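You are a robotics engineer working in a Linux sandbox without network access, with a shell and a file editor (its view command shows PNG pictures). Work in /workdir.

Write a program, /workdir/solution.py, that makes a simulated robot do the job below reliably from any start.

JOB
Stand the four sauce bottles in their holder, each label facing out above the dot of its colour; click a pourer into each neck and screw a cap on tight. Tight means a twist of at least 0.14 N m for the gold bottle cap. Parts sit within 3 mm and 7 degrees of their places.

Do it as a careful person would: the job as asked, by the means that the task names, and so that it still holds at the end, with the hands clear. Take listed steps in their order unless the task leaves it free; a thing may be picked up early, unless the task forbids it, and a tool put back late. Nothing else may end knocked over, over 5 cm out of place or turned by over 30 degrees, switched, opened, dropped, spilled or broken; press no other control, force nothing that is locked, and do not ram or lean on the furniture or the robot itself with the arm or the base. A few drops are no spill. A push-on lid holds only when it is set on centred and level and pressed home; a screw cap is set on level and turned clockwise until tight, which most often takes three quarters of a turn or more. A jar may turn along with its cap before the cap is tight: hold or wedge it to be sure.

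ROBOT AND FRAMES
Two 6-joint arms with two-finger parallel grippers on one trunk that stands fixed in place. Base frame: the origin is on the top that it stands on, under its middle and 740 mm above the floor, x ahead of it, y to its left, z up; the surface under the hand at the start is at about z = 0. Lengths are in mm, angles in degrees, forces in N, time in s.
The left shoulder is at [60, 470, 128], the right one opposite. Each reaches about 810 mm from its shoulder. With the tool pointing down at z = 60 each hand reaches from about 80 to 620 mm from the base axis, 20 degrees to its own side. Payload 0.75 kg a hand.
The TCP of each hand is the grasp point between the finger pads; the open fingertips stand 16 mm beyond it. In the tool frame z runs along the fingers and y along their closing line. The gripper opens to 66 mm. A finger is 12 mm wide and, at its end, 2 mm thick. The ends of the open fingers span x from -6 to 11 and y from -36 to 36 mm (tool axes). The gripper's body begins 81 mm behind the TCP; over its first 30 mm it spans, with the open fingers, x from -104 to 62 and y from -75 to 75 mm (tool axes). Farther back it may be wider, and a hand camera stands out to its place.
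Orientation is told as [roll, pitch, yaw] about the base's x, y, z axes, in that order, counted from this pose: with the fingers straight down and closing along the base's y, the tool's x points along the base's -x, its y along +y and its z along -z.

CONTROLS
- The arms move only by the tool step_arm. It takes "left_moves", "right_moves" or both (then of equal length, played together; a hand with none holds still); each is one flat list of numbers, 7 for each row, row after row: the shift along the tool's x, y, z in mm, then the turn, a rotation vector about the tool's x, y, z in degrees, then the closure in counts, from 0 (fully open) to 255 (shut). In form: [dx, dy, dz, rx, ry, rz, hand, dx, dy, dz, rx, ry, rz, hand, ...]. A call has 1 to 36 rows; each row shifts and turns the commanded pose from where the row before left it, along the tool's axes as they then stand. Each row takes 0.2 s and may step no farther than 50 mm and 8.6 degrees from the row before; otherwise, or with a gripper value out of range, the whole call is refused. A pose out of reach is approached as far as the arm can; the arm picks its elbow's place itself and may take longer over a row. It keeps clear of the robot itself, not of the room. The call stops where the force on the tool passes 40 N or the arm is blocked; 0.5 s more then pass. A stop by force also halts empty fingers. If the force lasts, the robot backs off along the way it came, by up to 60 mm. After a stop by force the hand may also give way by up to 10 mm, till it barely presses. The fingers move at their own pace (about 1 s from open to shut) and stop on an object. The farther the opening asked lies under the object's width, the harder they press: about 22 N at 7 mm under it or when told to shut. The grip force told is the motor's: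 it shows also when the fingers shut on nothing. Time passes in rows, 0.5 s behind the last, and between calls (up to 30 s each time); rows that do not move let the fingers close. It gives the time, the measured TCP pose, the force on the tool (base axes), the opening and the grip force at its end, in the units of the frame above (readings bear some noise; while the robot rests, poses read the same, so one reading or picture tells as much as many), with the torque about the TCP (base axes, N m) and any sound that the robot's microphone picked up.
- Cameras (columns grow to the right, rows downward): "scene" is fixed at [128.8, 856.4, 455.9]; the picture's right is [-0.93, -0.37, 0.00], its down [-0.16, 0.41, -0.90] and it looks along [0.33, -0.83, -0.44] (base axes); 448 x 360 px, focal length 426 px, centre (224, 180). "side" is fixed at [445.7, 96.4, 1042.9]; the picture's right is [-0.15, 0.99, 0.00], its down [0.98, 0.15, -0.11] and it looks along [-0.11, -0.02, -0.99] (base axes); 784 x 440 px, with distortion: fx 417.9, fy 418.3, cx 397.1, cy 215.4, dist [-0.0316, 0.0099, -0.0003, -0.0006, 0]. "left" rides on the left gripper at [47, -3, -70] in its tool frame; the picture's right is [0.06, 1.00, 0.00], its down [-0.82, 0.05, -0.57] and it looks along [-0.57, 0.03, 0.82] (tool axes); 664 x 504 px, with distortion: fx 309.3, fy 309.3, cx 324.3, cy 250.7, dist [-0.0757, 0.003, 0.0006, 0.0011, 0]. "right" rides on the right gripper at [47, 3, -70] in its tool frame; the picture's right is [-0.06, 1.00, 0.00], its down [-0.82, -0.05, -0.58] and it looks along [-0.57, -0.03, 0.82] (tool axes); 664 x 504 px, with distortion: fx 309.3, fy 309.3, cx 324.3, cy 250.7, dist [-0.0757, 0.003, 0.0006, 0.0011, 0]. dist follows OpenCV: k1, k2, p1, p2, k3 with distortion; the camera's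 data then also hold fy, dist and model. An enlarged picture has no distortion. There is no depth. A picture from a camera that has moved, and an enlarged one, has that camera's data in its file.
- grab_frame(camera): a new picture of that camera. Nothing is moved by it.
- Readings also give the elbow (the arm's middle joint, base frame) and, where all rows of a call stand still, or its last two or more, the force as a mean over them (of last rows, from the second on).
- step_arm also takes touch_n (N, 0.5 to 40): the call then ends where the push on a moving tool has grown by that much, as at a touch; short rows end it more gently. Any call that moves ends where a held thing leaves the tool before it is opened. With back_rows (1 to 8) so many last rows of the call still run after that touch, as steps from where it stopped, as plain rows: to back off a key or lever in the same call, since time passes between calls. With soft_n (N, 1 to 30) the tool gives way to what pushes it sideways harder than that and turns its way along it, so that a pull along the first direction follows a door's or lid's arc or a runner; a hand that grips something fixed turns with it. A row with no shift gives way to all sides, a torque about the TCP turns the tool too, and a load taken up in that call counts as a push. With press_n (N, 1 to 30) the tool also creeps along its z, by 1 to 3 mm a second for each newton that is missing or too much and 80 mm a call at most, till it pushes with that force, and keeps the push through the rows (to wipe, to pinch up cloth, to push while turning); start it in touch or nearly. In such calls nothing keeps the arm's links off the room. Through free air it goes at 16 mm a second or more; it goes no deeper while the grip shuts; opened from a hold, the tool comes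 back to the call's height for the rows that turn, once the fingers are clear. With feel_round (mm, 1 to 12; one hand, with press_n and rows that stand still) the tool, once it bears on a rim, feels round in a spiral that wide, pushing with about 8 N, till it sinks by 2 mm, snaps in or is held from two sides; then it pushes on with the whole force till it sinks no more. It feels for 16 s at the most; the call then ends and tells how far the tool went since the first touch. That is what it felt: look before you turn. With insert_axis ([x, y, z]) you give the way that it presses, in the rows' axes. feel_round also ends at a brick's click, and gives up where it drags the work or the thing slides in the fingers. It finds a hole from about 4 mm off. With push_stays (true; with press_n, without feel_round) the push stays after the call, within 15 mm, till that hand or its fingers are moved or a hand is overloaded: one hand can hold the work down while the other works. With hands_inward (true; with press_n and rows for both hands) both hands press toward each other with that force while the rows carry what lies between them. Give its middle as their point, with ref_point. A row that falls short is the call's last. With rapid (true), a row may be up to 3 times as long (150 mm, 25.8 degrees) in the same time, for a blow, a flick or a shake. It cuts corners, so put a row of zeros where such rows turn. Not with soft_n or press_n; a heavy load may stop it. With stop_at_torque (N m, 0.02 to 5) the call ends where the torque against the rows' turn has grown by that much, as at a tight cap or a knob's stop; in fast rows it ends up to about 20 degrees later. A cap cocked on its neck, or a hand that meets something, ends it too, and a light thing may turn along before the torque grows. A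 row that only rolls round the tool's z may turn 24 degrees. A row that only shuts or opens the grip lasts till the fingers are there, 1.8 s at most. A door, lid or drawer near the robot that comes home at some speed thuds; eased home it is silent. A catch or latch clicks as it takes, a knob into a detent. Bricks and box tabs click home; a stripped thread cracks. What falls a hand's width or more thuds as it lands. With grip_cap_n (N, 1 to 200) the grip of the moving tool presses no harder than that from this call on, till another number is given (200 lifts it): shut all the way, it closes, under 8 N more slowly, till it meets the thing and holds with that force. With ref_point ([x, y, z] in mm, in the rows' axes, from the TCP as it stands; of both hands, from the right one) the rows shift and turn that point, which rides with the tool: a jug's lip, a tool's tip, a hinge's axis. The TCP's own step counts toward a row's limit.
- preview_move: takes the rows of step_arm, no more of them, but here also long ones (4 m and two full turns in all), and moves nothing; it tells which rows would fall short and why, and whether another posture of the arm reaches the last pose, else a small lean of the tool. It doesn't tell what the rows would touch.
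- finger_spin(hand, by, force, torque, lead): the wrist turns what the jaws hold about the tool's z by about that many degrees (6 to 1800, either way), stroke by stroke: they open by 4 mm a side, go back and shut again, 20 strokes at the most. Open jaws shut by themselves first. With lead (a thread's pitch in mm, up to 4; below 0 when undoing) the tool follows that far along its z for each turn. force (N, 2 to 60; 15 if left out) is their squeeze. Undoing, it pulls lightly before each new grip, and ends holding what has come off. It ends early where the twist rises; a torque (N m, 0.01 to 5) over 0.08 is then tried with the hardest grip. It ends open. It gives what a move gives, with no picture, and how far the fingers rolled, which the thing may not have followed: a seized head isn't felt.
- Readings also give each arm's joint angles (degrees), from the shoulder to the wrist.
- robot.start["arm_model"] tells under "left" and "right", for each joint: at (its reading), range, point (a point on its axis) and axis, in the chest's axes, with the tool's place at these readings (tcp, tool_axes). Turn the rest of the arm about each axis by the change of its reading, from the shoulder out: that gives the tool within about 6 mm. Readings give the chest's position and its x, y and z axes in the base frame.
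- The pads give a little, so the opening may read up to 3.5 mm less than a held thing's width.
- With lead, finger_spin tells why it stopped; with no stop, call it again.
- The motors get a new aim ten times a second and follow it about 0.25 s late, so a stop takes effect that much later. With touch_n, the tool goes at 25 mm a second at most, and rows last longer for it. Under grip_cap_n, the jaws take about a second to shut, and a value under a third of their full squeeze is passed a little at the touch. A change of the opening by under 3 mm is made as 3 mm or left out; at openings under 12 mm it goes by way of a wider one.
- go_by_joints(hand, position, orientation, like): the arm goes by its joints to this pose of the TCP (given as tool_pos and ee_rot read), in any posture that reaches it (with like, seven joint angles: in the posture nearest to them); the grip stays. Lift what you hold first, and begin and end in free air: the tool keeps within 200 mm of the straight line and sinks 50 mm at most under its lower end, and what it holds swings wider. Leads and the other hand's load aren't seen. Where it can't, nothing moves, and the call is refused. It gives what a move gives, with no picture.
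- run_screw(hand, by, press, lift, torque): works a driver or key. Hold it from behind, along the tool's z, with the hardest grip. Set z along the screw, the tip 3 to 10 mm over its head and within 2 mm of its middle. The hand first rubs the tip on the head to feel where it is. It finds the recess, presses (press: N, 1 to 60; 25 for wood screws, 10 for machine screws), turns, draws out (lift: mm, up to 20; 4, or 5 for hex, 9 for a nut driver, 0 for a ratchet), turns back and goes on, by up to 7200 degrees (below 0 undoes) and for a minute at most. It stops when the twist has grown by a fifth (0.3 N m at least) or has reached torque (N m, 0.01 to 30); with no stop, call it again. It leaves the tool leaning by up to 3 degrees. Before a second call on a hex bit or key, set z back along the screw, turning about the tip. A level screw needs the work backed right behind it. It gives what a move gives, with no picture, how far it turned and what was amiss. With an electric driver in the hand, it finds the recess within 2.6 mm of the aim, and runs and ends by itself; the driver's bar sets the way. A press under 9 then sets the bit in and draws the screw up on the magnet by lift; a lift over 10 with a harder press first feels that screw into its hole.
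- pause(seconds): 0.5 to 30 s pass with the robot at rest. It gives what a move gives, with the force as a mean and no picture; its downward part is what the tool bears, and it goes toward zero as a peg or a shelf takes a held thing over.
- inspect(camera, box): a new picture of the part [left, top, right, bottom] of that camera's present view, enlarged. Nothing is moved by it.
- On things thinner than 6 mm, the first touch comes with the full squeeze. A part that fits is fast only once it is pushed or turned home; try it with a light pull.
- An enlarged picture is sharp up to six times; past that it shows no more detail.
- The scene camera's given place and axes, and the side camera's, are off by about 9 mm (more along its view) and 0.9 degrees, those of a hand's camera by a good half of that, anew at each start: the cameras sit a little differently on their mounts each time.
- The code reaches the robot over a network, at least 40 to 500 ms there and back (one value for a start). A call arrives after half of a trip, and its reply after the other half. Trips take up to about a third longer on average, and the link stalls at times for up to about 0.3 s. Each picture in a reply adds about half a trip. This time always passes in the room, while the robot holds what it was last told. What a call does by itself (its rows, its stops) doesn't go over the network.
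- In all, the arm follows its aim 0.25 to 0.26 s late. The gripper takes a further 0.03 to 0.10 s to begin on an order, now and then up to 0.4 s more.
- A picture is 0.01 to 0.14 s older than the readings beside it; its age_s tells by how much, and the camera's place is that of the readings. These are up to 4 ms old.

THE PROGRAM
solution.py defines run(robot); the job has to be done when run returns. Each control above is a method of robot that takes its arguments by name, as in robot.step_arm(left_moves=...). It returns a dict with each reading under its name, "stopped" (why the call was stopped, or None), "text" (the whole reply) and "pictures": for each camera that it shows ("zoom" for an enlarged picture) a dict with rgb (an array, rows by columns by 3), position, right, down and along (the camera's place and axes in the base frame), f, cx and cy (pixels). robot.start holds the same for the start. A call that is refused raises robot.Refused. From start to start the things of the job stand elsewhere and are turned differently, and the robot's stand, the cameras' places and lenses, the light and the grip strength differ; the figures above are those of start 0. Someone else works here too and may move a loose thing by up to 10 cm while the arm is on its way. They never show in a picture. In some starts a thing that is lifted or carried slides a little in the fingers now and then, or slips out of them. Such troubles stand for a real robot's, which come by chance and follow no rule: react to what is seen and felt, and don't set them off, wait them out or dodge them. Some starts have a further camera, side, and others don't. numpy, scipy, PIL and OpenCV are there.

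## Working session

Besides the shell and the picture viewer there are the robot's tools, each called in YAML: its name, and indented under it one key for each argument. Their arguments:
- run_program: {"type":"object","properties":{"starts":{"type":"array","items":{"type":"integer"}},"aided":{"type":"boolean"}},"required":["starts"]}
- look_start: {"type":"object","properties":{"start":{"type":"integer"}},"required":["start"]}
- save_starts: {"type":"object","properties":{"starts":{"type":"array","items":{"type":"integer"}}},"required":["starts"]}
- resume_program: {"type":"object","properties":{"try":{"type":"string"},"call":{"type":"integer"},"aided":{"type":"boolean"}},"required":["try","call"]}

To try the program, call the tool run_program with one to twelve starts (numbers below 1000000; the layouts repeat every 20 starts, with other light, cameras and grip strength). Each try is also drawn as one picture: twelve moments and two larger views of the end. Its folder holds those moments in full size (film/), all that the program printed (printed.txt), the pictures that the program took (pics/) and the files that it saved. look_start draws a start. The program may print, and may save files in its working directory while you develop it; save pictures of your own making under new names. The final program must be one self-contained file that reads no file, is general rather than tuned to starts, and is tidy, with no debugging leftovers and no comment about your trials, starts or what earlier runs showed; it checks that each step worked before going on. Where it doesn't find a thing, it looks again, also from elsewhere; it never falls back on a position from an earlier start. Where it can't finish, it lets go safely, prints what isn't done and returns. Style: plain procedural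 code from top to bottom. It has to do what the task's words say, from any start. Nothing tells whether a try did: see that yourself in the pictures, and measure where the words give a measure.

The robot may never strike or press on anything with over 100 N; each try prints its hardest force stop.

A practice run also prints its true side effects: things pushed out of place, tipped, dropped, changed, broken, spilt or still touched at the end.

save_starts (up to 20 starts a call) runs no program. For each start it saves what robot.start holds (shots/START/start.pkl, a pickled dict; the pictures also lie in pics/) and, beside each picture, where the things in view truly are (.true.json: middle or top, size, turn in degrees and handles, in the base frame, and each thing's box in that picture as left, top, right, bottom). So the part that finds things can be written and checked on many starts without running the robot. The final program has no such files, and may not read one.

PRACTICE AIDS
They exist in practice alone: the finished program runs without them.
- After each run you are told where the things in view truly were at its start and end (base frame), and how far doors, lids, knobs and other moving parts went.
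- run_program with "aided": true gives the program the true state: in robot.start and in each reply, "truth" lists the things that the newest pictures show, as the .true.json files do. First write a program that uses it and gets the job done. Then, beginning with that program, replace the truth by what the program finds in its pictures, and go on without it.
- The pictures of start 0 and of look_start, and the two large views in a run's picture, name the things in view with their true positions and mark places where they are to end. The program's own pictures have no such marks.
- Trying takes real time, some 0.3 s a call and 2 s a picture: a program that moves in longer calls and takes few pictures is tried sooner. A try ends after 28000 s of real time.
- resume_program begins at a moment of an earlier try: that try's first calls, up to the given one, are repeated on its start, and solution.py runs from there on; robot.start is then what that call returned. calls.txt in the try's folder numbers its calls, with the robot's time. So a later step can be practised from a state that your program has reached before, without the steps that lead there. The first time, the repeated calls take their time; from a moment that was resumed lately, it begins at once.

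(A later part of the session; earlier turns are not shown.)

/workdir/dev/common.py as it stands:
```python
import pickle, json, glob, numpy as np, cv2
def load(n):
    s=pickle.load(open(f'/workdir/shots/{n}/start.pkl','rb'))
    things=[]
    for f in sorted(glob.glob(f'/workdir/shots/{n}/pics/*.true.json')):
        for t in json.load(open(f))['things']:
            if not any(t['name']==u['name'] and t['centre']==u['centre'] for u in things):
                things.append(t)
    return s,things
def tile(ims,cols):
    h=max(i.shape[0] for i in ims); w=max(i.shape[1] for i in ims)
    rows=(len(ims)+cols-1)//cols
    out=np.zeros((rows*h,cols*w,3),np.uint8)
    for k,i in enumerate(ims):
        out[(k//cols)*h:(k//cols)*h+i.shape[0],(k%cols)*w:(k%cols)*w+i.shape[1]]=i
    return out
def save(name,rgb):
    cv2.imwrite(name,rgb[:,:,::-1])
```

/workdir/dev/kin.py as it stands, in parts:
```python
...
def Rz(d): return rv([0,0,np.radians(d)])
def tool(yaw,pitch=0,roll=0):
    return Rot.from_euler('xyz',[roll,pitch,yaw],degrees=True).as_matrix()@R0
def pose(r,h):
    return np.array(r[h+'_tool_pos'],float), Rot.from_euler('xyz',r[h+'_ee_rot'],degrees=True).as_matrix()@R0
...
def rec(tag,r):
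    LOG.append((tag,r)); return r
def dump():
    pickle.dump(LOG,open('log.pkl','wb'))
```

run_program:
  starts: [5]
  aided: true

```text
start 5: the program ran to its end; ended at 142 s after 142 calls; force stops 0; side effects: none; picture: runs/003_start5/film.png
truly, at the start (base frame, mm): oak bottle holder middle [334.0, 142.0, 16.0], turned -91.0 degrees; chocolate sauce bottle middle [342.0, -154.0, 52.0], turned 172.0 degrees; raspberry sauce bottle middle [110.0, 264.0, 52.0], turned 37.0 degrees; lemon sauce bottle middle [417.0, 41.0, 52.0], turned -27.0 degrees; blueberry sauce bottle middle [426.0, 427.0, 52.0], turned -140.0 degrees; white pourer middle [418.0, 167.0, 12.0], turned -126.0 degrees; white pourer middle [243.0, 188.0, 12.0], turned 129.0 degrees; white pourer middle [143.0, 178.0, 12.0], turned -36.0 degrees; white pourer middle [261.0, 320.0, 12.0], turned -156.0 degrees; gold bottle cap middle [365.0, -318.0, 16.0], turned 179.0 degrees; gold bottle cap middle [476.0, -173.0, 16.0], turned -14.0 degrees; gold bottle cap middle [264.0, -176.0, 16.0], turned -48.0 degrees; gold bottle cap middle [233.0, -19.0, 16.0], turned -124.0 degrees; bottling leaflet middle [615.0, 118.0, 133.0], turned -91.0 degrees
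truly, at the end (base frame, mm): oak bottle holder middle [334.0, 142.0, 16.0], turned -91.0 degrees; chocolate sauce bottle middle [342.0, -154.0, 52.0], turned 172.0 degrees; raspberry sauce bottle middle [110.0, 264.0, 52.0], turned 37.0 degrees; lemon sauce bottle middle [417.0, 41.0, 52.0], turned -27.0 degrees; blueberry sauce bottle middle [426.0, 427.0, 52.0], turned -140.0 degrees; white pourer middle [418.0, 167.0, 12.0], turned -126.0 degrees; white pourer middle [243.0, 188.0, 12.0], turned 129.0 degrees; white pourer middle [143.0, 178.0, 12.0], turned -36.0 degrees; white pourer middle [261.0, 320.0, 12.0], turned -156.0 degrees; gold bottle cap middle [365.0, -318.0, 16.0], turned 179.0 degrees; gold bottle cap middle [476.0, -173.0, 16.0], turned -14.0 degrees; gold bottle cap middle [264.0, -176.0, 16.0], turned -48.0 degrees; gold bottle cap middle [233.0, -19.0, 16.0], turned -124.0 degrees; bottling leaflet middle [615.0, 118.0, 133.0], turned -91.0 degrees
289.3, 105.8, 201.1] [0.0, -0.2, -0.2] [57.9, 13.9, 0.0, 76.8, -0.1, 89.2, 57.7] [3.4, -6.3, 4.6] 96.2
1 1 [288.9, 106.4, 199.9] [0.2, -0.1, -0.1] [57.9, 13.9, 0.0, 77.0, -0.1, 89.1, 57.7] [3.4, -6.7, 5.2] 98.2
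1 1 [289.2, 107.4, 198.2] [0.4, 0.0, -0.1] [57.8, 13.9, 0.0, 77.4, -0.1, 89.0, 57.6] [3.4, -7.7, 5.3] 100.2
2 1 [289.1, 108.6, 195.3] [0.5, 0.2, -0.1] [57.7, 13.9, 0.0, 78.0, -0.1, 88.6, 57.5] [5.1, -9.8, 4.8] 102.3
2 1 [289.3, 108.5, 194.9] [0.4, 0.1, -0.1] [57.7, 13.9, 0.0, 78.1, -0.1, 88.5, 57.5] [4.9, -8.6, 4.6] 104.4
2 1 [289.2, 108.9, 192.5] [0.5, 0.1, -0.1] [57.7, 13.9, 0.0, 78.6, -0.1, 88.0, 57.5] [6.3, -9.0, 4.6] 106.4
2 1 [289.2, 108.8, 191.3] [0.4, 0.1, -0.1] [57.6, 13.8, 0.0, 78.9, -0.1, 87.7, 57.5] [4.5, -8.4, 4.6] 108.6
2 1 [289.5, 108.7, 190.9] [0.3, 0.0, -0.1] [57.6, 13.8, 0.0, 79.0, -0.1, 87.5, 57.5] [3.3, -7.0, 3.8] 110.7
2 -1 [289.6, 109.0, 190.8] [0.3, 0.0, -0.1] [57.6, 13.8, 0.0, 79.0, -0.1, 87.5, 57.5] [-1.5, 2.3, -3.1] 112.8
2 -1 [289.5, 109.4, 191.2] [0.4, 0.1, -0.1] [57.6, 13.8, 0.0, 79.0, -0.1, 87.7, 57.5] [-3.7, 4.7, -5.1] 114.7
2 -1 [289.4, 109.8, 191.6] [0.5, 0.2, -0.1] [57.6, 13.8, 0.0, 78.9, -0.1, 87.9, 57.5] [-3.6, 6.2, -5.8] 116.8
2 -1 [289.5, 109.5, 194.5] [0.4, 0.1, -0.1] [57.6, 13.8, 0.0, 78.3, -0.1, 88.4, 57.4] [-4.0, 6.2, -6.0] 118.8
2 -1 [289.6, 110.1, 195.2] [0.6, 0.2, -0.1] [57.6, 13.8, 0.0, 78.2, -0.1, 88.6, 57.4] [-4.8, 5.7, -6.9] 120.9
2 -1 [289.3, 110.2, 196.2] [0.7, 0.3, -0.1] [57.5, 13.7, 0.0, 78.0, -0.1, 88.9, 57.4] [-3.8, 5.2, -5.8] 122.9
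2 -1 [289.8, 109.7, 199.5] [0.5, 0.2, -0.1] [57.5, 13.7, 0.0, 77.5, -0.1, 89.3, 57.4] [-4.3, 6.3, -6.4] 124.9
2 -1 [289.7, 109.9, 199.8] [0.5, 0.2, -0.1] [57.5, 13.7, 0.0, 77.4, -0.1, 89.4, 57.4] [-2.2, 3.8, -5.4] 126.9
2 -1 [290.0, 109.4, 202.8] [0.4, 0.1, -0.1] [57.5, 13.7, 0.0, 76.8, -0.1, 89.9, 57.4] [-4.3, 6.8, -6.7] 128.8
2 -1 [290.0, 109.6, 204.2] [0.4, 0.1, -0.1] [57.5, 13.7, 0.0, 76.6, -0.1, 90.2, 57.4] [-4.7, 6.1, -6.9] 130.9
2 1 [290.2, 109.6, 205.3] [0.3, 0.1, -0.1] [57.5, 13.7, 0.0, 76.4, -0.1, 90.3, 57.4] [0.6, 0.2, 0.6] 133.0
2 1 [290.5, 108.7, 204.6] [0.2, -0.1, -0.1] [57.5, 13.7, 0.0, 76.5, -0.1, 89.9, 57.4] [4.1, -6.9, 4.7] 135.1
2 1 [290.5, 109.1, 202.9] [0.2, 0.0, -0.1] [57.5, 13.7, 0.0, 76.8, -0.1, 89.7, 57.4] [4.4, -8.0, 5.8] 137.1
2 1 [290.8, 108.7, 202.6] [0.1, -0.1, -0.1] [57.5, 13.7, 0.0, 76.9, -0.1, 89.4, 57.4] [3.4, -6.2, 4.5] 139.3
2 1 [290.6, 109.1, 200.5] [0.2, 0.0, -0.1] [57.5, 13.7, 0.0, 77.3, -0.1, 89.2, 57.4] [2.9, -4.9, 4.1] 141.3
```

```bash
cd /workdir; ls runs/* | head -30
```

```text
runs/002_start0:
calls.txt
film
film.png
pics
printed.txt
solution.py

runs/003_start5:
calls.txt
film
film.png
log.pkl
pics
printed.txt
solution.py
```

```bash
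cd /workdir; cut -c1-130 runs/003_start5/printed.txt | head -42; python3 -c "
import sys; sys.path.insert(0,'dev')
from common import *
L=pickle.load(open('runs/003_start5/log.pkl','rb'))
for i,(t,r) in enumerate(L[:22]): print(i,t,list(r['pictures']))
"
```

```text
[292.5, 111.0, 208.5] [-0.5, -0.5, -0.2]
0 1 [291.1, 110.2, 207.2] [-0.4, -0.5, -0.1] [57.4, 13.0, 0.0, 77.0, -0.1, 89.4, 57.2] [2.2, -2.1, 5.3] 20.8
0 1 [289.3, 109.9, 205.1] [-0.2, -0.3, -0.2] [57.6, 13.0, 0.0, 77.4, -0.1, 89.3, 57.4] [2.4, -3.9, 6.1] 22.9
0 1 [286.6, 109.4, 203.2] [0.0, -0.2, -0.2] [57.9, 13.0, 0.0, 77.7, -0.1, 89.2, 57.7] [3.8, -5.5, 4.6] 24.9
0 1 [285.2, 109.6, 201.4] [0.2, -0.1, -0.2] [58.1, 13.0, 0.0, 78.1, -0.2, 89.0, 57.8] [4.7, -6.3, 5.4] 27.0
0 1 [283.9, 109.2, 200.3] [0.3, 0.0, -0.2] [58.3, 13.0, 0.0, 78.3, -0.2, 88.9, 58.0] [5.2, -6.8, 6.1] 29.0
0 -1 [283.7, 109.3, 200.0] [0.4, 0.0, -0.2] [58.3, 13.0, 0.0, 78.4, -0.2, 88.9, 58.0] [-0.3, 0.0, 0.6] 31.0
0 -1 [283.9, 109.3, 200.2] [0.3, 0.0, -0.2] [58.3, 13.0, 0.0, 78.4, -0.2, 88.9, 58.0] [-4.9, 6.7, -5.8] 33.1
0 -1 [284.8, 109.7, 200.3] [0.3, -0.1, -0.2] [58.1, 13.0, 0.0, 78.3, -0.2, 88.9, 57.9] [-3.5, 5.2, -3.5] 35.1
0 -1 [285.9, 110.0, 200.6] [0.3, -0.1, -0.2] [58.0, 13.0, 0.0, 78.2, -0.2, 88.9, 57.8] [-2.1, 3.3, -2.6] 37.1
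0 -1 [286.8, 110.4, 200.7] [0.2, -0.1, -0.1] [57.9, 13.1, 0.0, 78.2, -0.2, 88.9, 57.7] [-4.0, 5.8, -3.1] 39.1
0 -1 [288.6, 111.2, 201.0] [0.2, -0.1, -0.1] [57.6, 13.1, 0.0, 78.1, -0.2, 88.9, 57.4] [-6.4, 8.1, -5.0] 41.1
0 -1 [290.9, 111.2, 202.5] [-0.1, -0.3, -0.1] [57.3, 13.1, 0.0, 77.7, -0.2, 89.0, 57.1] [-6.2, 9.7, -4.1] 43.2
0 -1 [292.4, 111.0, 202.3] [-0.1, -0.3, -0.1] [57.2, 13.2, 0.0, 77.6, -0.2, 89.0, 57.0] [-8.8, 11.3, -5.2] 45.2
0 -1 [292.7, 110.8, 202.6] [-0.1, -0.4, -0.1] [57.2, 13.3, 0.0, 77.5, -0.2, 89.0, 57.0] [-7.3, 10.1, -5.5] 47.3
0 -1 [294.6, 110.8, 202.7] [-0.1, -0.4, -0.1] [57.0, 13.5, 0.0, 77.1, -0.2, 89.1, 56.8] [-8.8, 12.4, -6.1] 49.3
0 1 [294.9, 110.6, 203.0] [-0.2, -0.4, -0.1] [56.9, 13.5, 0.0, 77.0, -0.2, 89.1, 56.8] [-5.1, 6.8, -3.5] 51.4
0 1 [294.8, 110.4, 203.0] [-0.2, -0.4, -0.1] [57.0, 13.6, 0.0, 77.0, -0.2, 89.1, 56.8] [-2.0, 4.6, -0.4] 53.4
0 1 [294.2, 109.9, 202.7] [-0.1, -0.4, -0.2] [57.1, 13.6, 0.0, 77.0, -0.2, 89.1, 56.9] [3.7, -3.7, 4.7] 55.3
0 1 [292.5, 109.2, 202.4] [-0.1, -0.3, -0.2] [57.3, 13.6, 0.0, 77.1, -0.2, 89.1, 57.1] [4.5, -4.7, 3.7] 57.3
0 1 [290.4, 109.9, 199.9] [0.3, -0.1, -0.2] [57.5, 13.6, 0.0, 77.6, -0.2, 89.1, 57.3] [5.3, -6.9, 4.2] 59.3
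1 1 [290.1, 110.1, 198.9] [0.5, 0.0, -0.2] [57.5, 13.6, 0.0, 77.8, -0.2, 89.1, 57.3] [5.0, -7.2, 5.9] 61.3
1 1 [289.6, 111.2, 196.9] [0.7, 0.1, -0.2] [57.5, 13.6, 0.0, 78.1, -0.2, 89.0, 57.3] [6.3, -9.8, 5.3] 63.3
1 1 [289.1, 112.1, 194.7] [0.8, 0.2, -0.1] [57.5, 13.5, 0.0, 78.7, -0.2, 88.6, 57.3] [6.5, -12.3, 4.0] 65.3
1 1 [289.6, 113.5, 192.7] [1.0, 0.4, -0.1] [57.3, 13.5, 0.0, 79.1, -0.2, 88.5, 57.1] [7.7, -13.5, 3.9] 67.5
1 1 [290.7, 115.9, 191.2] [1.2, 0.5, -0.1] [57.1, 13.4, 0.0, 79.5, -0.2, 88.4, 56.9] [7.9, -13.9, 3.4] 69.6
1 -1 [290.7, 116.1, 191.3] [1.2, 0.5, -0.1] [57.0, 13.4, 0.0, 79.6, -0.2, 88.4, 56.9] [4.7, -6.3, 0.7] 71.7
1 -1 [290.5, 115.6, 192.2] [1.1, 0.4, -0.1] [57.0, 13.3, 0.0, 79.5, -0.2, 88.4, 56.9] [-1.7, 3.3, -5.9] 73.7
1 -1 [290.6, 115.1, 192.9] [0.9, 0.4, -0.1] [57.1, 13.3, 0.0, 79.4, -0.2, 88.4, 56.9] [-2.1, 4.0, -5.7] 75.8
1 -1 [289.7, 114.0, 194.4] [0.7, 0.2, -0.2] [57.3, 13.3, 0.0, 79.1, -0.2, 88.4, 57.1] [-3.5, 6.2, -6.5] 77.8
1 -1 [290.0, 112.4, 196.2] [0.4, 0.0, -0.1] [57.3, 13.2, 0.0, 78.8, -0.2, 88.4, 57.2] [-4.4, 7.7, -6.1] 79.7
1 -1 [289.9, 111.2, 198.9] [0.2, -0.1, -0.1] [57.5, 13.2, 0.0, 78.2, -0.2, 88.6, 57.3] [-4.4, 9.3, -6.4] 81.8
1 -1 [289.4, 110.0, 200.5] [0.0, -0.2, -0.2] [57.6, 13.3, 0.0, 77.9, -0.2, 88.8, 57.4] [-5.5, 10.8, -5.4] 83.8
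1 -1 [289.3, 107.9, 203.3] [-0.2, -0.4, -0.2] [57.7, 13.3, 0.0, 77.2, -0.1, 89.0, 57.5] [-7.2, 12.5, -5.3] 85.8
1 -1 [289.9, 105.9, 203.0] [-0.3, -0.4, -0.2] [57.8, 13.8, 0.0, 76.7, -0.1, 89.1, 57.6] [-6.5, 12.7, -6.2] 88.0
1 -1 [289.6, 105.0, 203.0] [-0.3, -0.4, -0.2] [57.9, 13.9, 0.0, 76.5, -0.1, 89.2, 57.7] [-6.8, 12.0, -6.1] 90.0
1 1 [289.6, 104.6, 203.2] [-0.3, -0.4, -0.2] [57.9, 13.9, 0.0, 76.5, -0.1, 89.2, 57.7] [-3.2, 5.2, -1.7] 92.1
1 1 [289.6, 104.6, 203.0] [-0.3, -0.4, -0.2] [57.9, 13.9, 0.0, 76.4, -0.1, 89.2, 57.7] [-0.3, -0.7, 1.9] 94.1
1 1 [289.3, 105.8, 201.1] [0.0, -0.2, -0.2] [57.9, 13.9, 0.0, 76.8, -0.1, 89.2, 57.7] [3.4, -6.3, 4.6] 96.2
1 1 [288.9, 106.4, 199.9] [0.2, -0.1, -0.1] [57.9, 13.9, 0.0, 77.0, -0.1, 89.1, 57.7] [3.4, -6.7, 5.2] 98.2
1 1 [289.2, 107.4, 198.2] [0.4, 0.0, -0.1] [57.8, 13.9, 0.0, 77.4, -0.1, 89.0, 57.6] [3.4, -7.7, 5.3] 100.2
2 1 [289.1, 108.6, 195.3] [0.5, 0.2, -0.1] [57.7, 13.9, 0.0, 78.0, -0.1, 88.6, 57.5] [5.1, -9.8, 4.8] 102.3
0 start ['scene', 'right', 'left', 'side']
1 scene oak bottle holder ['zoom']
2 scene chocolate sauce bottle ['zoom']
3 scene raspberry sauce bottle ['zoom']
4 scene lemon sauce bottle ['zoom']
5 scene blueberry sauce bottle ['zoom']
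6 scene white pourer ['zoom']
7 scene white pourer ['zoom']
8 scene white pourer ['zoom']
9 scene white pourer ['zoom']
10 scene gold bottle cap ['zoom']
11 scene gold bottle cap ['zoom']
12 scene gold bottle cap ['zoom']
13 scene gold bottle cap ['zoom']
14 scene bottling leaflet ['zoom']
15 side oak bottle holder ['zoom']
16 side chocolate sauce bottle ['zoom']
17 side raspberry sauce bottle ['zoom']
18 side lemon sauce bottle ['zoom']
19 side blueberry sauce bottle ['zoom']
20 mv []
21 mv []
```

```bash
cd /workdir; python3 -c "
import sys; sys.path.insert(0,'dev')
from common import *
L=pickle.load(open('runs/003_start5/log.pkl','rb'))
ims=[L[i][1]['pictures']['zoom']['rgb'] for i in (3,2,8,13,14,4)]
save('view/a.png',tile(ims,3))
save('view/b.png',L[15][1]['pictures']['zoom']['rgb'])
"
```

```text
(no output)
```

View /workdir/view/a.png

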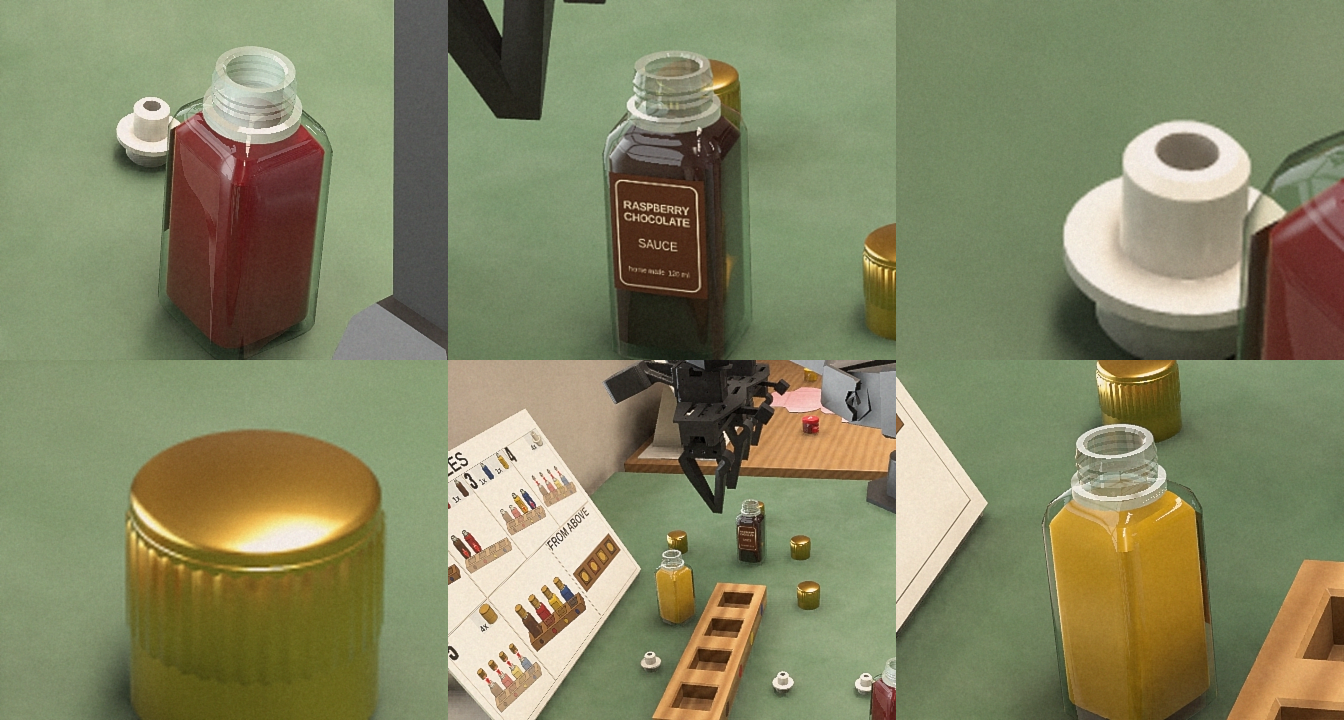

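View /workdir/view/b.png

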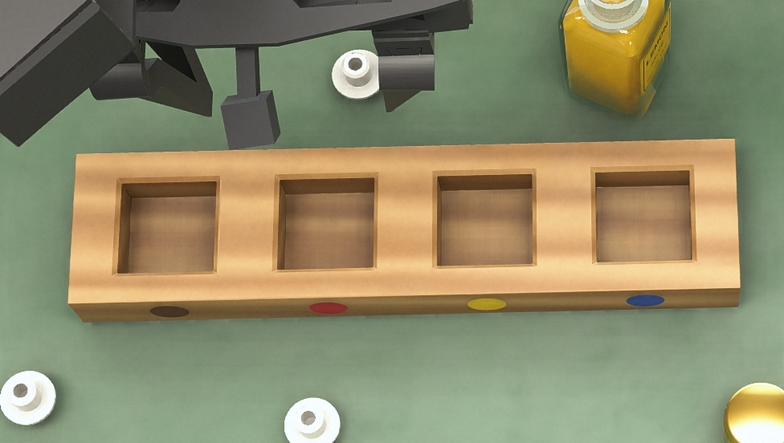

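```bash
cd /workdir; cat > dev/m1.py <<'EOF'
import sys; sys.path.insert(0,'dev')
from common import *
from kin import *
from scipy.optimize import least_squares
L=pickle.load(open('runs/003_start5/log.pkl','rb'))
pic=L[15][1]['pictures']['zoom']
print({k:v for k,v in pic.items() if k!='rgb'})
# corners of the top face, by eye
uv=np.array([[68,303],[740,288],[735,138.5],[76.5,155]],float)
P=np.array([[-155,-37],[155,-37],[155,37],[-155,37]],float)
H=cv2.getPerspectiveTransform(uv.astype('f4'),P.astype('f4'))
s=5
A=np.array([[s,0,160*s],[0,-s,42*s],[0,0,1]])
im=cv2.warpPerspective(pic['rgb'],A@H,(320*s,100*s),flags=cv2.INTER_CUBIC)
g=im.astype(float).mean(2)
row=g[42*s-20:42*s+20].mean(0); d=np.diff(cv2.GaussianBlur(row[None],(0,0),1)[0])
from scipy.signal import find_peaks
pk,_=find_peaks(abs(d),height=1.5)
print([(round((k+.5)/s-160,1),round(d[k],1)) for k in pk])
for cx in (-111,-37,37,111):
    col=g[:,(160+cx-8)*s:(160+cx+8)*s].mean(1); d=np.diff(cv2.GaussianBlur(col[None],(0,0),1)[0])
    pk,_=find_peaks(abs(d),height=1.5)
    print([(round(42-(k+.5)/s,1),round(d[k],1)) for k in pk])
Rh=Rz(-91); c=np.array([334,142,0])
print('cam in holder',Rh.T@(pic['position']-c))
EOF
python3 dev/m1.py | sed 's/np.float64//g'
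```

```text
{'position': array([ -23.2,   35.8, 1024.9]), 'right': array([-0.0403, -0.9992,  0.    ]), 'down': array([-0.9533,  0.0384, -0.2995]), 'along': array([ 0.2992, -0.0121, -0.9541]), 'f': 2265.2, 'cx': 650.6, 'cy': 295.8, 'age_s': 0.032}
[((-156.3), (-2.3)), ((-155.3), (14.9)), ((-154.3), (-1.5)), ((-135.5), (-10.4)), ((-133.9), (2.9)), ((-132.9), (-16.9)), ((-132.1), (2.7)), ((-130.9), (-1.5)), ((-128.7), (-2.7)), ((-127.9), (9.1)), ((-123.7), (2.0)), ((-88.1), (4.4)), ((-87.3), (-2.5)), ((-86.5), (15.5)), ((-85.5), (-3.0)), ((-61.5), (1.6)), ((-60.9), (-11.1)), ((-58.3), (-15.8)), ((-57.5), (1.8)), ((-55.5), (-3.7)), ((-54.7), (8.3)), ((-50.7), (1.5)), ((-14.7), (-2.4)), ((-13.7), (11.7)), ((-12.9), (-2.4)), ((-11.9), (12.2)), ((-11.1), (-2.3)), ((12.7), (2.0)), ((13.5), (-12.7)), ((14.9), (2.5)), ((15.7), (-24.8)), ((16.5), (1.7)), ((17.3), (-1.5)), ((18.1), (5.8)), ((19.3), (1.6)), ((59.3), (-3.0)), ((60.1), (18.9)), ((60.9), (-5.6)), ((61.9), (13.6)), ((62.7), (-2.8)), ((86.5), (3.3)), ((87.3), (-16.1)), ((88.3), (2.5)), ((89.5), (-17.6)), ((90.3), (4.8)), ((132.3), (-6.0)), ((133.3), (18.5)), ((134.5), (-3.0)), ((135.5), (15.4)), ((136.3), (-3.1)), ((153.9), (2.1)), ((154.9), (-26.2)), ((155.9), (2.3))]
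[((38.7), (-2.5)), ((37.7), (16.6)), ((36.9), (-3.0)), ((24.9), (-8.4)), ((23.1), (2.7)), ((22.1), (-16.9)), ((21.1), (1.8)), ((15.5), (-2.8)), ((14.7), (14.7)), ((13.7), (-2.6)), ((-22.9), (3.9)), ((-24.1), (8.3)), ((-25.1), (-2.1)), ((-30.5), (2.0)), ((-37.1), (-23.1)), ((-39.5), (-7.3)), ((-44.7), (5.5)), ((-46.5), (4.0))]
[((38.5), (-1.9)), ((37.7), (10.9)), ((34.3), (1.5)), ((24.9), (-8.0)), ((22.9), (1.7)), ((22.1), (-19.6)), ((15.5), (-1.9)), ((14.7), (14.0)), ((13.7), (-1.7)), ((2.3), (1.6)), ((-21.7), (-1.7)), ((-22.7), (12.8)), ((-23.5), (-2.3)), ((-24.1), (9.4)), ((-25.1), (-2.2)), ((-36.9), (-19.7)), ((-39.5), (-6.3)), ((-46.3), (6.3)), ((-48.5), (1.8))]
[((38.3), (-1.8)), ((37.5), (10.9)), ((36.5), (-2.3)), ((29.9), (1.6)), ((24.7), (-7.7)), ((22.7), (2.1)), ((21.9), (-23.3)), ((21.1), (1.6)), ((14.5), (17.3)), ((13.7), (-1.8)), ((-1.9), (1.6)), ((-4.1), (1.6)), ((-22.7), (10.7)), ((-24.1), (14.9)), ((-24.9), (-2.2)), ((-35.9), (3.9)), ((-36.9), (-26.0)), ((-37.9), (1.8)), ((-39.3), (6.8)), ((-44.5), (-7.9)), ((-46.1), (9.1))]
[((38.1), (-2.7)), ((37.3), (19.5)), ((36.3), (-2.9)), ((25.5), (1.8)), ((24.7), (-6.8)), ((22.9), (2.1)), ((21.9), (-18.5)), ((20.9), (1.9)), ((17.1), (-1.5)), ((15.3), (-2.0)), ((14.3), (15.7)), ((13.5), (-3.0)), ((12.5), (1.9)), ((-21.9), (-2.0)), ((-22.7), (8.9)), ((-24.1), (10.4)), ((-35.9), (4.2)), ((-36.7), (-28.5)), ((-37.7), (2.8)), ((-39.3), (-2.5)), ((-44.3), (2.2)), ((-45.1), (-3.7)), ((-46.1), (9.0)), ((-48.1), (1.9))]
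cam in holder [ 112.41782481 -355.29215115 1024.9       ]
```

```bash
cd /workdir; cat >> dev/kin.py <<'EOF'
SG={'left':-1.,'right':1.}
SH={'left':np.array([60,470,128.]),'right':np.array([60,-470,128.])}
UA=np.array([59.55,0,300.]);FA=300.;LT=199.8
def rz(a):
    c,s=np.cos(a),np.sin(a); return np.array([[c,-s,0],[s,c,0],[0,0,1]])
def ry(a):
    c,s=np.cos(a),np.sin(a); return np.array([[c,0,s],[0,1,0],[-s,0,c]])
def jq(r,h):
    q=np.radians(np.array(r[h+'_joint angles'],float)[[0,1,3,4,5,6]]); q[[0,3,5]]*=SG[h]; return q
def fk(h,q,full=False):
    R1=rz(q[0]);R2=R1@ry(q[1]);R3=R2@ry(q[2]);R4=R3@rz(q[3]);R5=R4@ry(q[4]);R6=R5@rz(q[5])
    e=SH[h]+R2@UA; w=e+R3[:,2]*FA; p=w+R6[:,2]*LT
    if not full: return p,R6
    ax=np.array([[0,0,1],R1[:,1],R1[:,1],R3[:,2],R4[:,1],R5[:,2]]); pt=np.array([SH[h],SH[h],e,w,w,w])
    J=np.vstack([np.cross(ax,p-pt).T,ax.T])
    return p,R6,J,ax,pt
def ik(h,p,R):
    w=p-R[:,2]*LT-SH[h]; a=np.arctan2(w[1],w[0]); r=np.hypot(w[0],w[1]); d=np.linalg.norm(w)
    L=np.linalg.norm(UA); off=np.arctan2(UA[0],UA[2])
    c=(d*d-L*L-FA*FA)/(2*L*FA)
    if abs(c)>1: return None
    b=np.arccos(c)
    q2=np.arctan2(r,w[2])-np.arctan2(FA*np.sin(b),L+FA*c)-off; q3=b+off
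    M=(rz(a)@ry(q2+q3)).T@R
    return np.array([a,q2,q3,np.arctan2(M[1,2],M[0,2]),np.arccos(np.clip(M[2,2],-1,1)),np.arctan2(M[2,1],-M[2,0])])
def wrench(r,h): return np.r_[r[h+'_force'],np.array(r[h+'_ft_torque'])*1000]
EOF
cat > dev/m2.py <<'EOF'
import sys; sys.path.insert(0,'dev')
from common import *
from kin import *
np.set_printoptions(precision=2,suppress=True,linewidth=150)
L=pickle.load(open('runs/003_start5/log.pkl','rb'))
h='left'
p=np.array([290,110,200.]);R=tool(0)
D=[];T=[]
for t,r in L:
    if t[0]=='step':
        d=np.zeros(3);d[t[1]]=1.5*t[2];p=p+R@d
        qc=ik(h,p,R); qm=ik(h,*pose(r,h)); J=fk(h,qm,True)[2]
        D.append(np.degrees(qc-qm));T.append(J.T@wrench(r,h)/1000)
print(np.degrees(qm),np.degrees(jq(r,h)))
D=np.array(D);T=np.array(T)
for j in range(6):
    A=np.c_[D[:,j],np.ones(len(D))];c=np.linalg.lstsq(A,T[:,j],rcond=None)[0]
    print(j,'Nm/deg',c,'res',np.std(A@c-T[:,j]),'range',D[:,j].min(),D[:,j].max(),T[:,j].min(),T[:,j].max())
for d,t in list(zip(D,T))[:40]: print(d,t)
EOF
python3 dev/m2.py
```

```text
Traceback (most recent call last):
  File "/workdir/dev/m2.py", line 14, in <module>
    print(np.degrees(qm),np.degrees(jq(r,h)))
                                    ~~^^^^^
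  File "/workdir/dev/kin.py", line 40, in jq
    q=np.radians(np.array(r[h+'_joint angles'],float)[[0,1,3,4,5,6]]); q[[0,3,5]]*=SG[h]; return q
                          ~^^^^^^^^^^^^^^^^^^^
KeyError: 'left_joint angles'
```

```bash
cd /workdir; sed -i 's/^print(np.degrees(qm),np.degrees(jq(r,h)))/r=L[-2][1];print(np.degrees(qm),np.degrees(jq(r,h)))/' dev/m2.py; python3 dev/m2.py
```

```text
[-57.47  13.7   77.27   0.11  89.2  -57.38] [-57.5  13.7  77.3   0.1  89.2 -57.4]
0 Nm/deg [-1.08  0.13] res 0.20595357824010865 range -0.2129492266528341 0.44216580472884703 -0.5030800000000009 0.5393499999999988
1 Nm/deg [0.61 0.29] res 1.2651102059050356 range -1.3164357895888004 0.8239368184584245 -1.9305683708301005 2.1776216023633426
2 Nm/deg [-4.98  0.37] res 1.7476889549270704 range -0.9744894394633523 1.0925009207272314 -4.132077889235714 4.607724132588793
3 Nm/deg [-0.3  -0.06] res 0.14229583225804046 range -0.29381710848529785 -0.07755597769039274 -0.3157282413051398 0.30284875363349645
4 Nm/deg [3.49 0.43] res 1.2316874415672932 range -0.6831304421594964 0.4543222418174205 -2.8362736611626724 2.7277985529726156
5 Nm/deg [-0.13 -0.01] res 0.027265870842164027 range -0.3853402149038178 0.34618153598872703 -0.07094364892259251 0.07052134036129715
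[-0.21  0.2   1.09 -0.2  -0.68 -0.31] [ 0.29 -1.71 -1.87  0.08 -0.28  0.02]
[-0.19 -0.02  1.   -0.14 -0.65 -0.39] [-0.08 -1.93 -2.44 -0.07 -0.6   0.05]
[-0.   -0.13  0.8  -0.17 -0.56 -0.2 ] [ 0.05 -1.25 -2.54  0.02 -1.13  0.07]
[-0.02 -0.27  0.65 -0.19 -0.5  -0.22] [ 0.23 -1.39 -2.89  0.07 -1.23  0.05]
[-0.03 -0.47  0.72 -0.16 -0.5  -0.23] [ 0.29 -1.65 -3.26  0.05 -1.38  0.06]
[ 0.18 -0.33  0.46 -0.21 -0.48 -0.01] [-0.1  -0.3  -0.18 -0.13 -0.   -0.01]
[ 0.31 -0.13  0.22 -0.16 -0.35  0.11] [-0.26  1.66  3.24 -0.19  1.45 -0.01]
[ 0.39  0.04 -0.01 -0.24 -0.24  0.19] [-0.1   0.81  2.12 -0.11  1.03  0.01]
[ 0.41  0.14 -0.09 -0.24 -0.25  0.22] [ 0.05  0.78  1.54 -0.06  0.74 -0.06]
[ 0.42  0.34 -0.35 -0.19 -0.11  0.33] [-0.08  0.85  2.43 -0.18  1.45 -0.04]
[ 0.33  0.45 -0.45 -0.19 -0.12  0.23] [-0.38  1.33  3.56 -0.24  2.   -0.06]
[ 0.24  0.62 -0.41 -0.2   0.03  0.15] [ 0.09  0.72  3.41 -0.04  2.13 -0.07]
[ 0.25  0.59 -0.4  -0.2   0.06  0.16] [-0.5   0.96  4.27 -0.32  2.65 -0.03]
[ 0.44  0.73 -0.55 -0.28  0.12  0.35] [-0.23  1.24  4.01 -0.15  2.31 -0.04]
[ 0.4   0.69 -0.47 -0.28  0.09  0.3 ] [-0.26  1.17  4.61 -0.18  2.73  0.01]
[ 0.18  0.51 -0.16 -0.23  0.03  0.09] [-0.2   0.66  2.56 -0.16  1.49 -0.04]
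[ 0.04  0.32  0.11 -0.23 -0.05 -0.06] [ 0.34 -0.34  0.98  0.13  0.84  0.02]
[ 0.    0.07  0.41 -0.28 -0.18 -0.19] [ 0.46 -1.53 -2.35  0.21 -0.92  0.01]
[ 0.04 -0.06  0.55 -0.2  -0.24 -0.16] [ 0.5  -1.14 -2.44  0.24 -1.3   0.03]
[ 0.08 -0.2   0.27 -0.25 -0.27 -0.12] [ 0.26 -0.91 -2.78  0.14 -1.47  0.06]
[ 0.22 -0.56  0.58 -0.27 -0.45  0.02] [ 0.17 -1.59 -3.26  0.09 -1.43 -0.03]
[ 0.31 -0.74  0.45 -0.29 -0.36  0.12] [ 0.05 -1.11 -3.66  0.1  -1.97 -0.04]
[ 0.4  -0.9   0.26 -0.26 -0.14  0.31] [-0.48 -0.43 -3.78 -0.12 -2.42 -0.01]
[ 0.33 -1.18  0.27 -0.21 -0.15  0.23] [-0.32 -0.32 -4.13 -0.04 -2.76 -0.03]
[ 0.15 -1.32  0.17 -0.24 -0.13  0.05] [-0.41 -0.09 -4.1  -0.1  -2.84 -0.  ]
[ 0.02 -1.03 -0.22 -0.24 -0.03 -0.07] [ 0.19  0.47 -1.62  0.18 -1.29  0.02]
[-0.01 -0.73 -0.46 -0.26  0.05 -0.11] [ 0.17  2.18  2.46  0.13  0.64 -0.01]
[-0.15 -0.45 -0.73 -0.16  0.2  -0.25] [0.16 1.98 2.51 0.15 0.74 0.02]
[-0.05 -0.07 -0.97 -0.21  0.35 -0.24] [ 0.19  2.14  3.3   0.13  1.26 -0.01]
[-0.07  0.15 -0.94 -0.22  0.45 -0.17] [0.15 1.7  3.4  0.11 1.48 0.05]
[-0.09  0.39 -0.76 -0.19  0.26 -0.19] [0.54 1.69 3.72 0.3  1.72 0.02]
[-0.07  0.66 -0.85 -0.17  0.3  -0.27] [0.46 1.14 3.81 0.3  2.12 0.04]
[ 0.02  0.78 -0.48 -0.23  0.09 -0.18] [0.23 0.87 4.2  0.15 2.57 0.03]
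[-0.04  0.69 -0.41 -0.18  0.19 -0.24] [0.51 1.27 4.41 0.27 2.51 0.04]
[-0.05  0.82 -0.61 -0.18  0.26 -0.25] [0.24 1.28 4.3  0.12 2.44 0.03]
[ 0.09  0.49 -0.1  -0.18  0.07 -0.11] [ 0.02  0.1   1.57  0.04  1.05 -0.  ]
[ 0.19  0.23  0.24 -0.18 -0.   -0.01] [-0.24 -0.8  -0.68 -0.1  -0.11 -0.03]
[ 0.24 -0.05  0.28 -0.17 -0.13  0.05] [-0.16 -1.12 -2.5  -0.09 -1.09 -0.05]
[ 0.36 -0.33  0.45 -0.19 -0.24  0.27] [-0.29 -1.39 -2.79 -0.07 -1.19 -0.01]
[ 0.38 -0.61  0.53 -0.21 -0.26  0.28] [-0.49 -1.34 -2.96 -0.23 -1.31 -0.04]
```

```bash
cd /workdir; cat >> dev/m2.py <<'EOF'
print('-----')
W=np.array([wrench(r,h)*[1,1,1,.001,.001,.001] for t,r in L if t[0]=='step'])
A=np.c_[D,np.ones(len(D))]
c=np.linalg.lstsq(A,W,rcond=None)[0]
print(c);print(np.std(A@c-W,axis=0),np.std(W,axis=0))
print(np.linalg.inv(J.T*[1e-3,1e-3,1e-3,1,1,1]).T)
print(np.c_[D,W][:30])
EOF
python3 dev/m2.py | sed -n '/-----/,$p'
```

```text
-----
[[  3.92  -4.02  -0.18  -0.53  -0.33  -0.04]
 [ -5.21   8.29  -1.27  -0.16  -0.03  -0.  ]
 [  6.8  -10.92   9.66   0.18   0.09  -0.01]
 [-14.96  18.87 -13.79  -0.78  -0.26   0.12]
 [  3.37  -5.15   2.83  -0.24  -0.31  -0.  ]
 [ -5.65   1.52   0.35   0.53   0.37   0.17]
 [ -4.17   5.37  -3.18  -0.11  -0.04   0.03]]
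[2.16 3.27 2.34 0.14 0.08 0.03] [4.74 7.59 4.92 0.23 0.15 0.04]
[[ 1.97  1.25 -0.   -0.25  0.39  0.  ]
 [ 1.92 -3.02 -0.06  0.6   0.38  0.  ]
 [-2.75  4.31 -3.25 -0.86 -0.55 -0.  ]
 [ 0.01  0.   -0.    0.54 -0.84 -0.  ]
 [ 0.82 -1.3   3.31  1.1   0.7   0.  ]
 [ 1.97  1.25  0.01 -0.26  0.41 -1.  ]]
[[ -0.21   0.2    1.09  -0.2   -0.68  -0.31   2.2   -2.1    5.3    0.24   0.23  -0.02]
 [ -0.19  -0.02   1.    -0.14  -0.65  -0.39   2.4   -3.9    6.1    0.24   0.22  -0.05]
 [ -0.    -0.13   0.8   -0.17  -0.56  -0.2    3.8   -5.5    4.6    0.15   0.15  -0.07]
 [ -0.02  -0.27   0.65  -0.19  -0.5   -0.22   4.7   -6.3    5.4    0.25   0.23  -0.05]
 [ -0.03  -0.47   0.72  -0.16  -0.5   -0.23   5.2   -6.8    6.1    0.21   0.27  -0.06]
 [  0.18  -0.33   0.46  -0.21  -0.48  -0.01  -0.3    0.     0.6   -0.07   0.05   0.01]
 [  0.31  -0.13   0.22  -0.16  -0.35   0.11  -4.9    6.7   -5.8   -0.2   -0.06   0.01]
 [  0.39   0.04  -0.01  -0.24  -0.24   0.19  -3.5    5.2   -3.5   -0.22  -0.07  -0.01]
 [  0.41   0.14  -0.09  -0.24  -0.25   0.22  -2.1    3.3   -2.6   -0.06   0.02   0.06]
 [  0.42   0.34  -0.35  -0.19  -0.11   0.33  -4.     5.8   -3.1   -0.02   0.12   0.04]
 [  0.33   0.45  -0.45  -0.19  -0.12   0.23  -6.4    8.1   -5.    -0.05  -0.01   0.06]
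 [  0.24   0.62  -0.41  -0.2    0.03   0.15  -6.2    9.7   -4.1   -0.17  -0.06   0.07]
 [  0.25   0.59  -0.4   -0.2    0.06   0.16  -8.8   11.3   -5.2   -0.2   -0.06   0.03]
 [  0.44   0.73  -0.55  -0.28   0.12   0.35  -7.3   10.1   -5.5   -0.16  -0.09   0.04]
 [  0.4    0.69  -0.47  -0.28   0.09   0.3   -8.8   12.4   -6.1   -0.29  -0.13  -0.01]
 [  0.18   0.51  -0.16  -0.23   0.03   0.09  -5.1    6.8   -3.5   -0.2   -0.08   0.04]
 [  0.04   0.32   0.11  -0.23  -0.05  -0.06  -2.     4.6   -0.4   -0.14  -0.05  -0.02]
 [  0.     0.07   0.41  -0.28  -0.18  -0.19   3.7   -3.7    4.7    0.08   0.07  -0.01]
 [  0.04  -0.06   0.55  -0.2   -0.24  -0.16   4.5   -4.7    3.7   -0.03   0.    -0.03]
 [  0.08  -0.2    0.27  -0.25  -0.27  -0.12   5.3   -6.9    4.2    0.21   0.16  -0.06]
 [  0.22  -0.56   0.58  -0.27  -0.45   0.02   5.    -7.2    5.9    0.27   0.15   0.03]
 [  0.31  -0.74   0.45  -0.29  -0.36   0.12   6.3   -9.8    5.3    0.34   0.11   0.04]
 [  0.4   -0.9    0.26  -0.26  -0.14   0.31   6.5  -12.3    4.     0.34   0.1    0.01]
 [  0.33  -1.18   0.27  -0.21  -0.15   0.23   7.7  -13.5    3.9    0.34   0.08   0.03]
 [  0.15  -1.32   0.17  -0.24  -0.13   0.05   7.9  -13.9    3.4    0.33   0.11   0.  ]
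 [  0.02  -1.03  -0.22  -0.24  -0.03  -0.07   4.7   -6.3    0.7    0.27   0.08  -0.02]
 [ -0.01  -0.73  -0.46  -0.26   0.05  -0.11  -1.7    3.3   -5.9   -0.03  -0.1    0.01]
 [ -0.15  -0.45  -0.73  -0.16   0.2   -0.25  -2.1    4.    -5.7   -0.08  -0.14  -0.02]
 [ -0.05  -0.07  -0.97  -0.21   0.35  -0.24  -3.5    6.2   -6.5   -0.09  -0.12   0.01]
 [ -0.07   0.15  -0.94  -0.22   0.45  -0.17  -4.4    7.7   -6.1   -0.23  -0.17  -0.05]]
```

```bash
cd /workdir; cat >> dev/kin.py <<'EOF'
class Arm: pass
def mkarms(r):
    A={}
    for h in ('left','right'):
        a=Arm(); a.h=h; a.q=ik(h,*pose(r,h)); a.g=0; A[h]=a
    return A
def qrows(a,qs,step=35,ang=7.5):
    out=[];p,R=fk(a.h,a.q);q0=a.q
    for q in qs:
        p1,R1=fk(a.h,q)
        n=1
        while True:
            P=[fk(a.h,q0+(q-q0)*k/n) for k in range(n+1)]
            m=[(A[1].T@(B[0]-A[0]),np.degrees(Rot.from_matrix(A[1].T@B[1]).as_rotvec())) for A,B in zip(P,P[1:])]
            if all(np.linalg.norm(d)<=step and np.linalg.norm(w)<=ang for d,w in m): break
            n+=1
        out+=[[float(x) for x in (*d,*w,a.g)] for d,w in m]; q0=q
    return out
def goq(robot,a,qs,**kw):
    rws=qrows(a,qs)
    for k in range(0,len(rws),36):
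        r=robot.step_arm(**{a.h+'_moves':sum(rws[k:k+36],[])},**kw)
        if r['stopped']: print('STOP',r['stopped'])
    a.q=qs[-1]
    return r
def dither(q,amp=(0.7,1.5,1.2,0.5,0.9,0.6),n=5):
    amp=np.radians(amp)*[1,1,-1,1,1,1]
    out=[]
    for k in range(n):
        out+=[q+amp*(-1)**k*(1-k/n)]*2
    return out+[q,q]
EOF
cat > dev/e3.py <<'EOF'
def run(robot):
    np.set_printoptions(precision=2,suppress=True,linewidth=150)
    r=robot.start; rec('start',r)
    th=r['truth']; A=mkarms(r)
    hol=[t for t in th if 'holder' in t['name']][0]
    lf=[t for t in th if 'leaflet' in t['name']]
    xf=(lf[0]['centre'][0] if lf else 600)-110
    rng=np.random.default_rng(int(hol['centre'][0]))
    park={h:ik(h,np.array([330,-SG[h]*480,300.]),tool(0)) for h in A}
    for h in A:
        p,R=pose(r,h)
        goq(robot,A[h],[ik(h,np.array([p[0]-20,p[1],280]),R),park[h]])
    for h in A:
        a=A[h]; k=0; tries=0
        while k<16 and tries<20000:
            tries+=1
            az=rng.uniform(-180,180); 
            R=tool(az,rng.uniform(-20,20)*(k%2),rng.uniform(-15,15)*(k%2))
            p=np.array([rng.uniform(130,480),rng.uniform(-400,400),rng.uniform(150,270)])
            if p[0]+130>xf+p[2]*0.45 or -SG[h]*p[1]<-150: continue
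            q=ik(h,p,R)
            if q is None or abs(q[5])>2.8 or q[2]<0.6 or q[2]>2.3 or q[4]>2.1 or q[4]<.6: continue
            cam=p+R@[47,0,-70]; d=R.T@(np.array(hol['centre'])-cam)
            z=d@[-.57,0,.82];y=d@[-.82,0,-.57];x=d[1]
            if z<0 or abs(x/z)>.45 or not -.65<y/z<-.1: continue
            k+=1
            pc,Rc=fk(h,a.q)
            up=ik(h,np.r_[pc[:2],max(pc[2],190)],Rc)
            r=goq(robot,a,[up if up is not None else a.q,q])
            r=robot.pause(seconds=0.5)
            e1=np.degrees(ik(h,*pose(r,h))-q); d1=pose(r,h)[0]-p
            if k%2==0:
                g=robot.grab_frame(camera=h); rec(('view',h,'plain',q),dict(r,pictures=g['pictures']))
            r=goq(robot,a,dither(q))
            e2=np.degrees(ik(h,*pose(r,h))-q); d2=pose(r,h)[0]-p
            r=robot.pause(seconds=0.5)
            e3=np.degrees(ik(h,*pose(r,h))-q); d3=pose(r,h)[0]-p
            g=robot.grab_frame(camera=h); rec(('view',h,'dith',q),dict(r,pictures=g['pictures']))
            print(h,np.degrees(q).round(),e1,d1,'|',e3,d3,r[h+'_force'])
        pc,Rc=fk(h,a.q)
        goq(robot,a,[park[h]])
    dump()
EOF
cat dev/kin.py dev/e3.py > solution.py
```

```text
(no output)
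```

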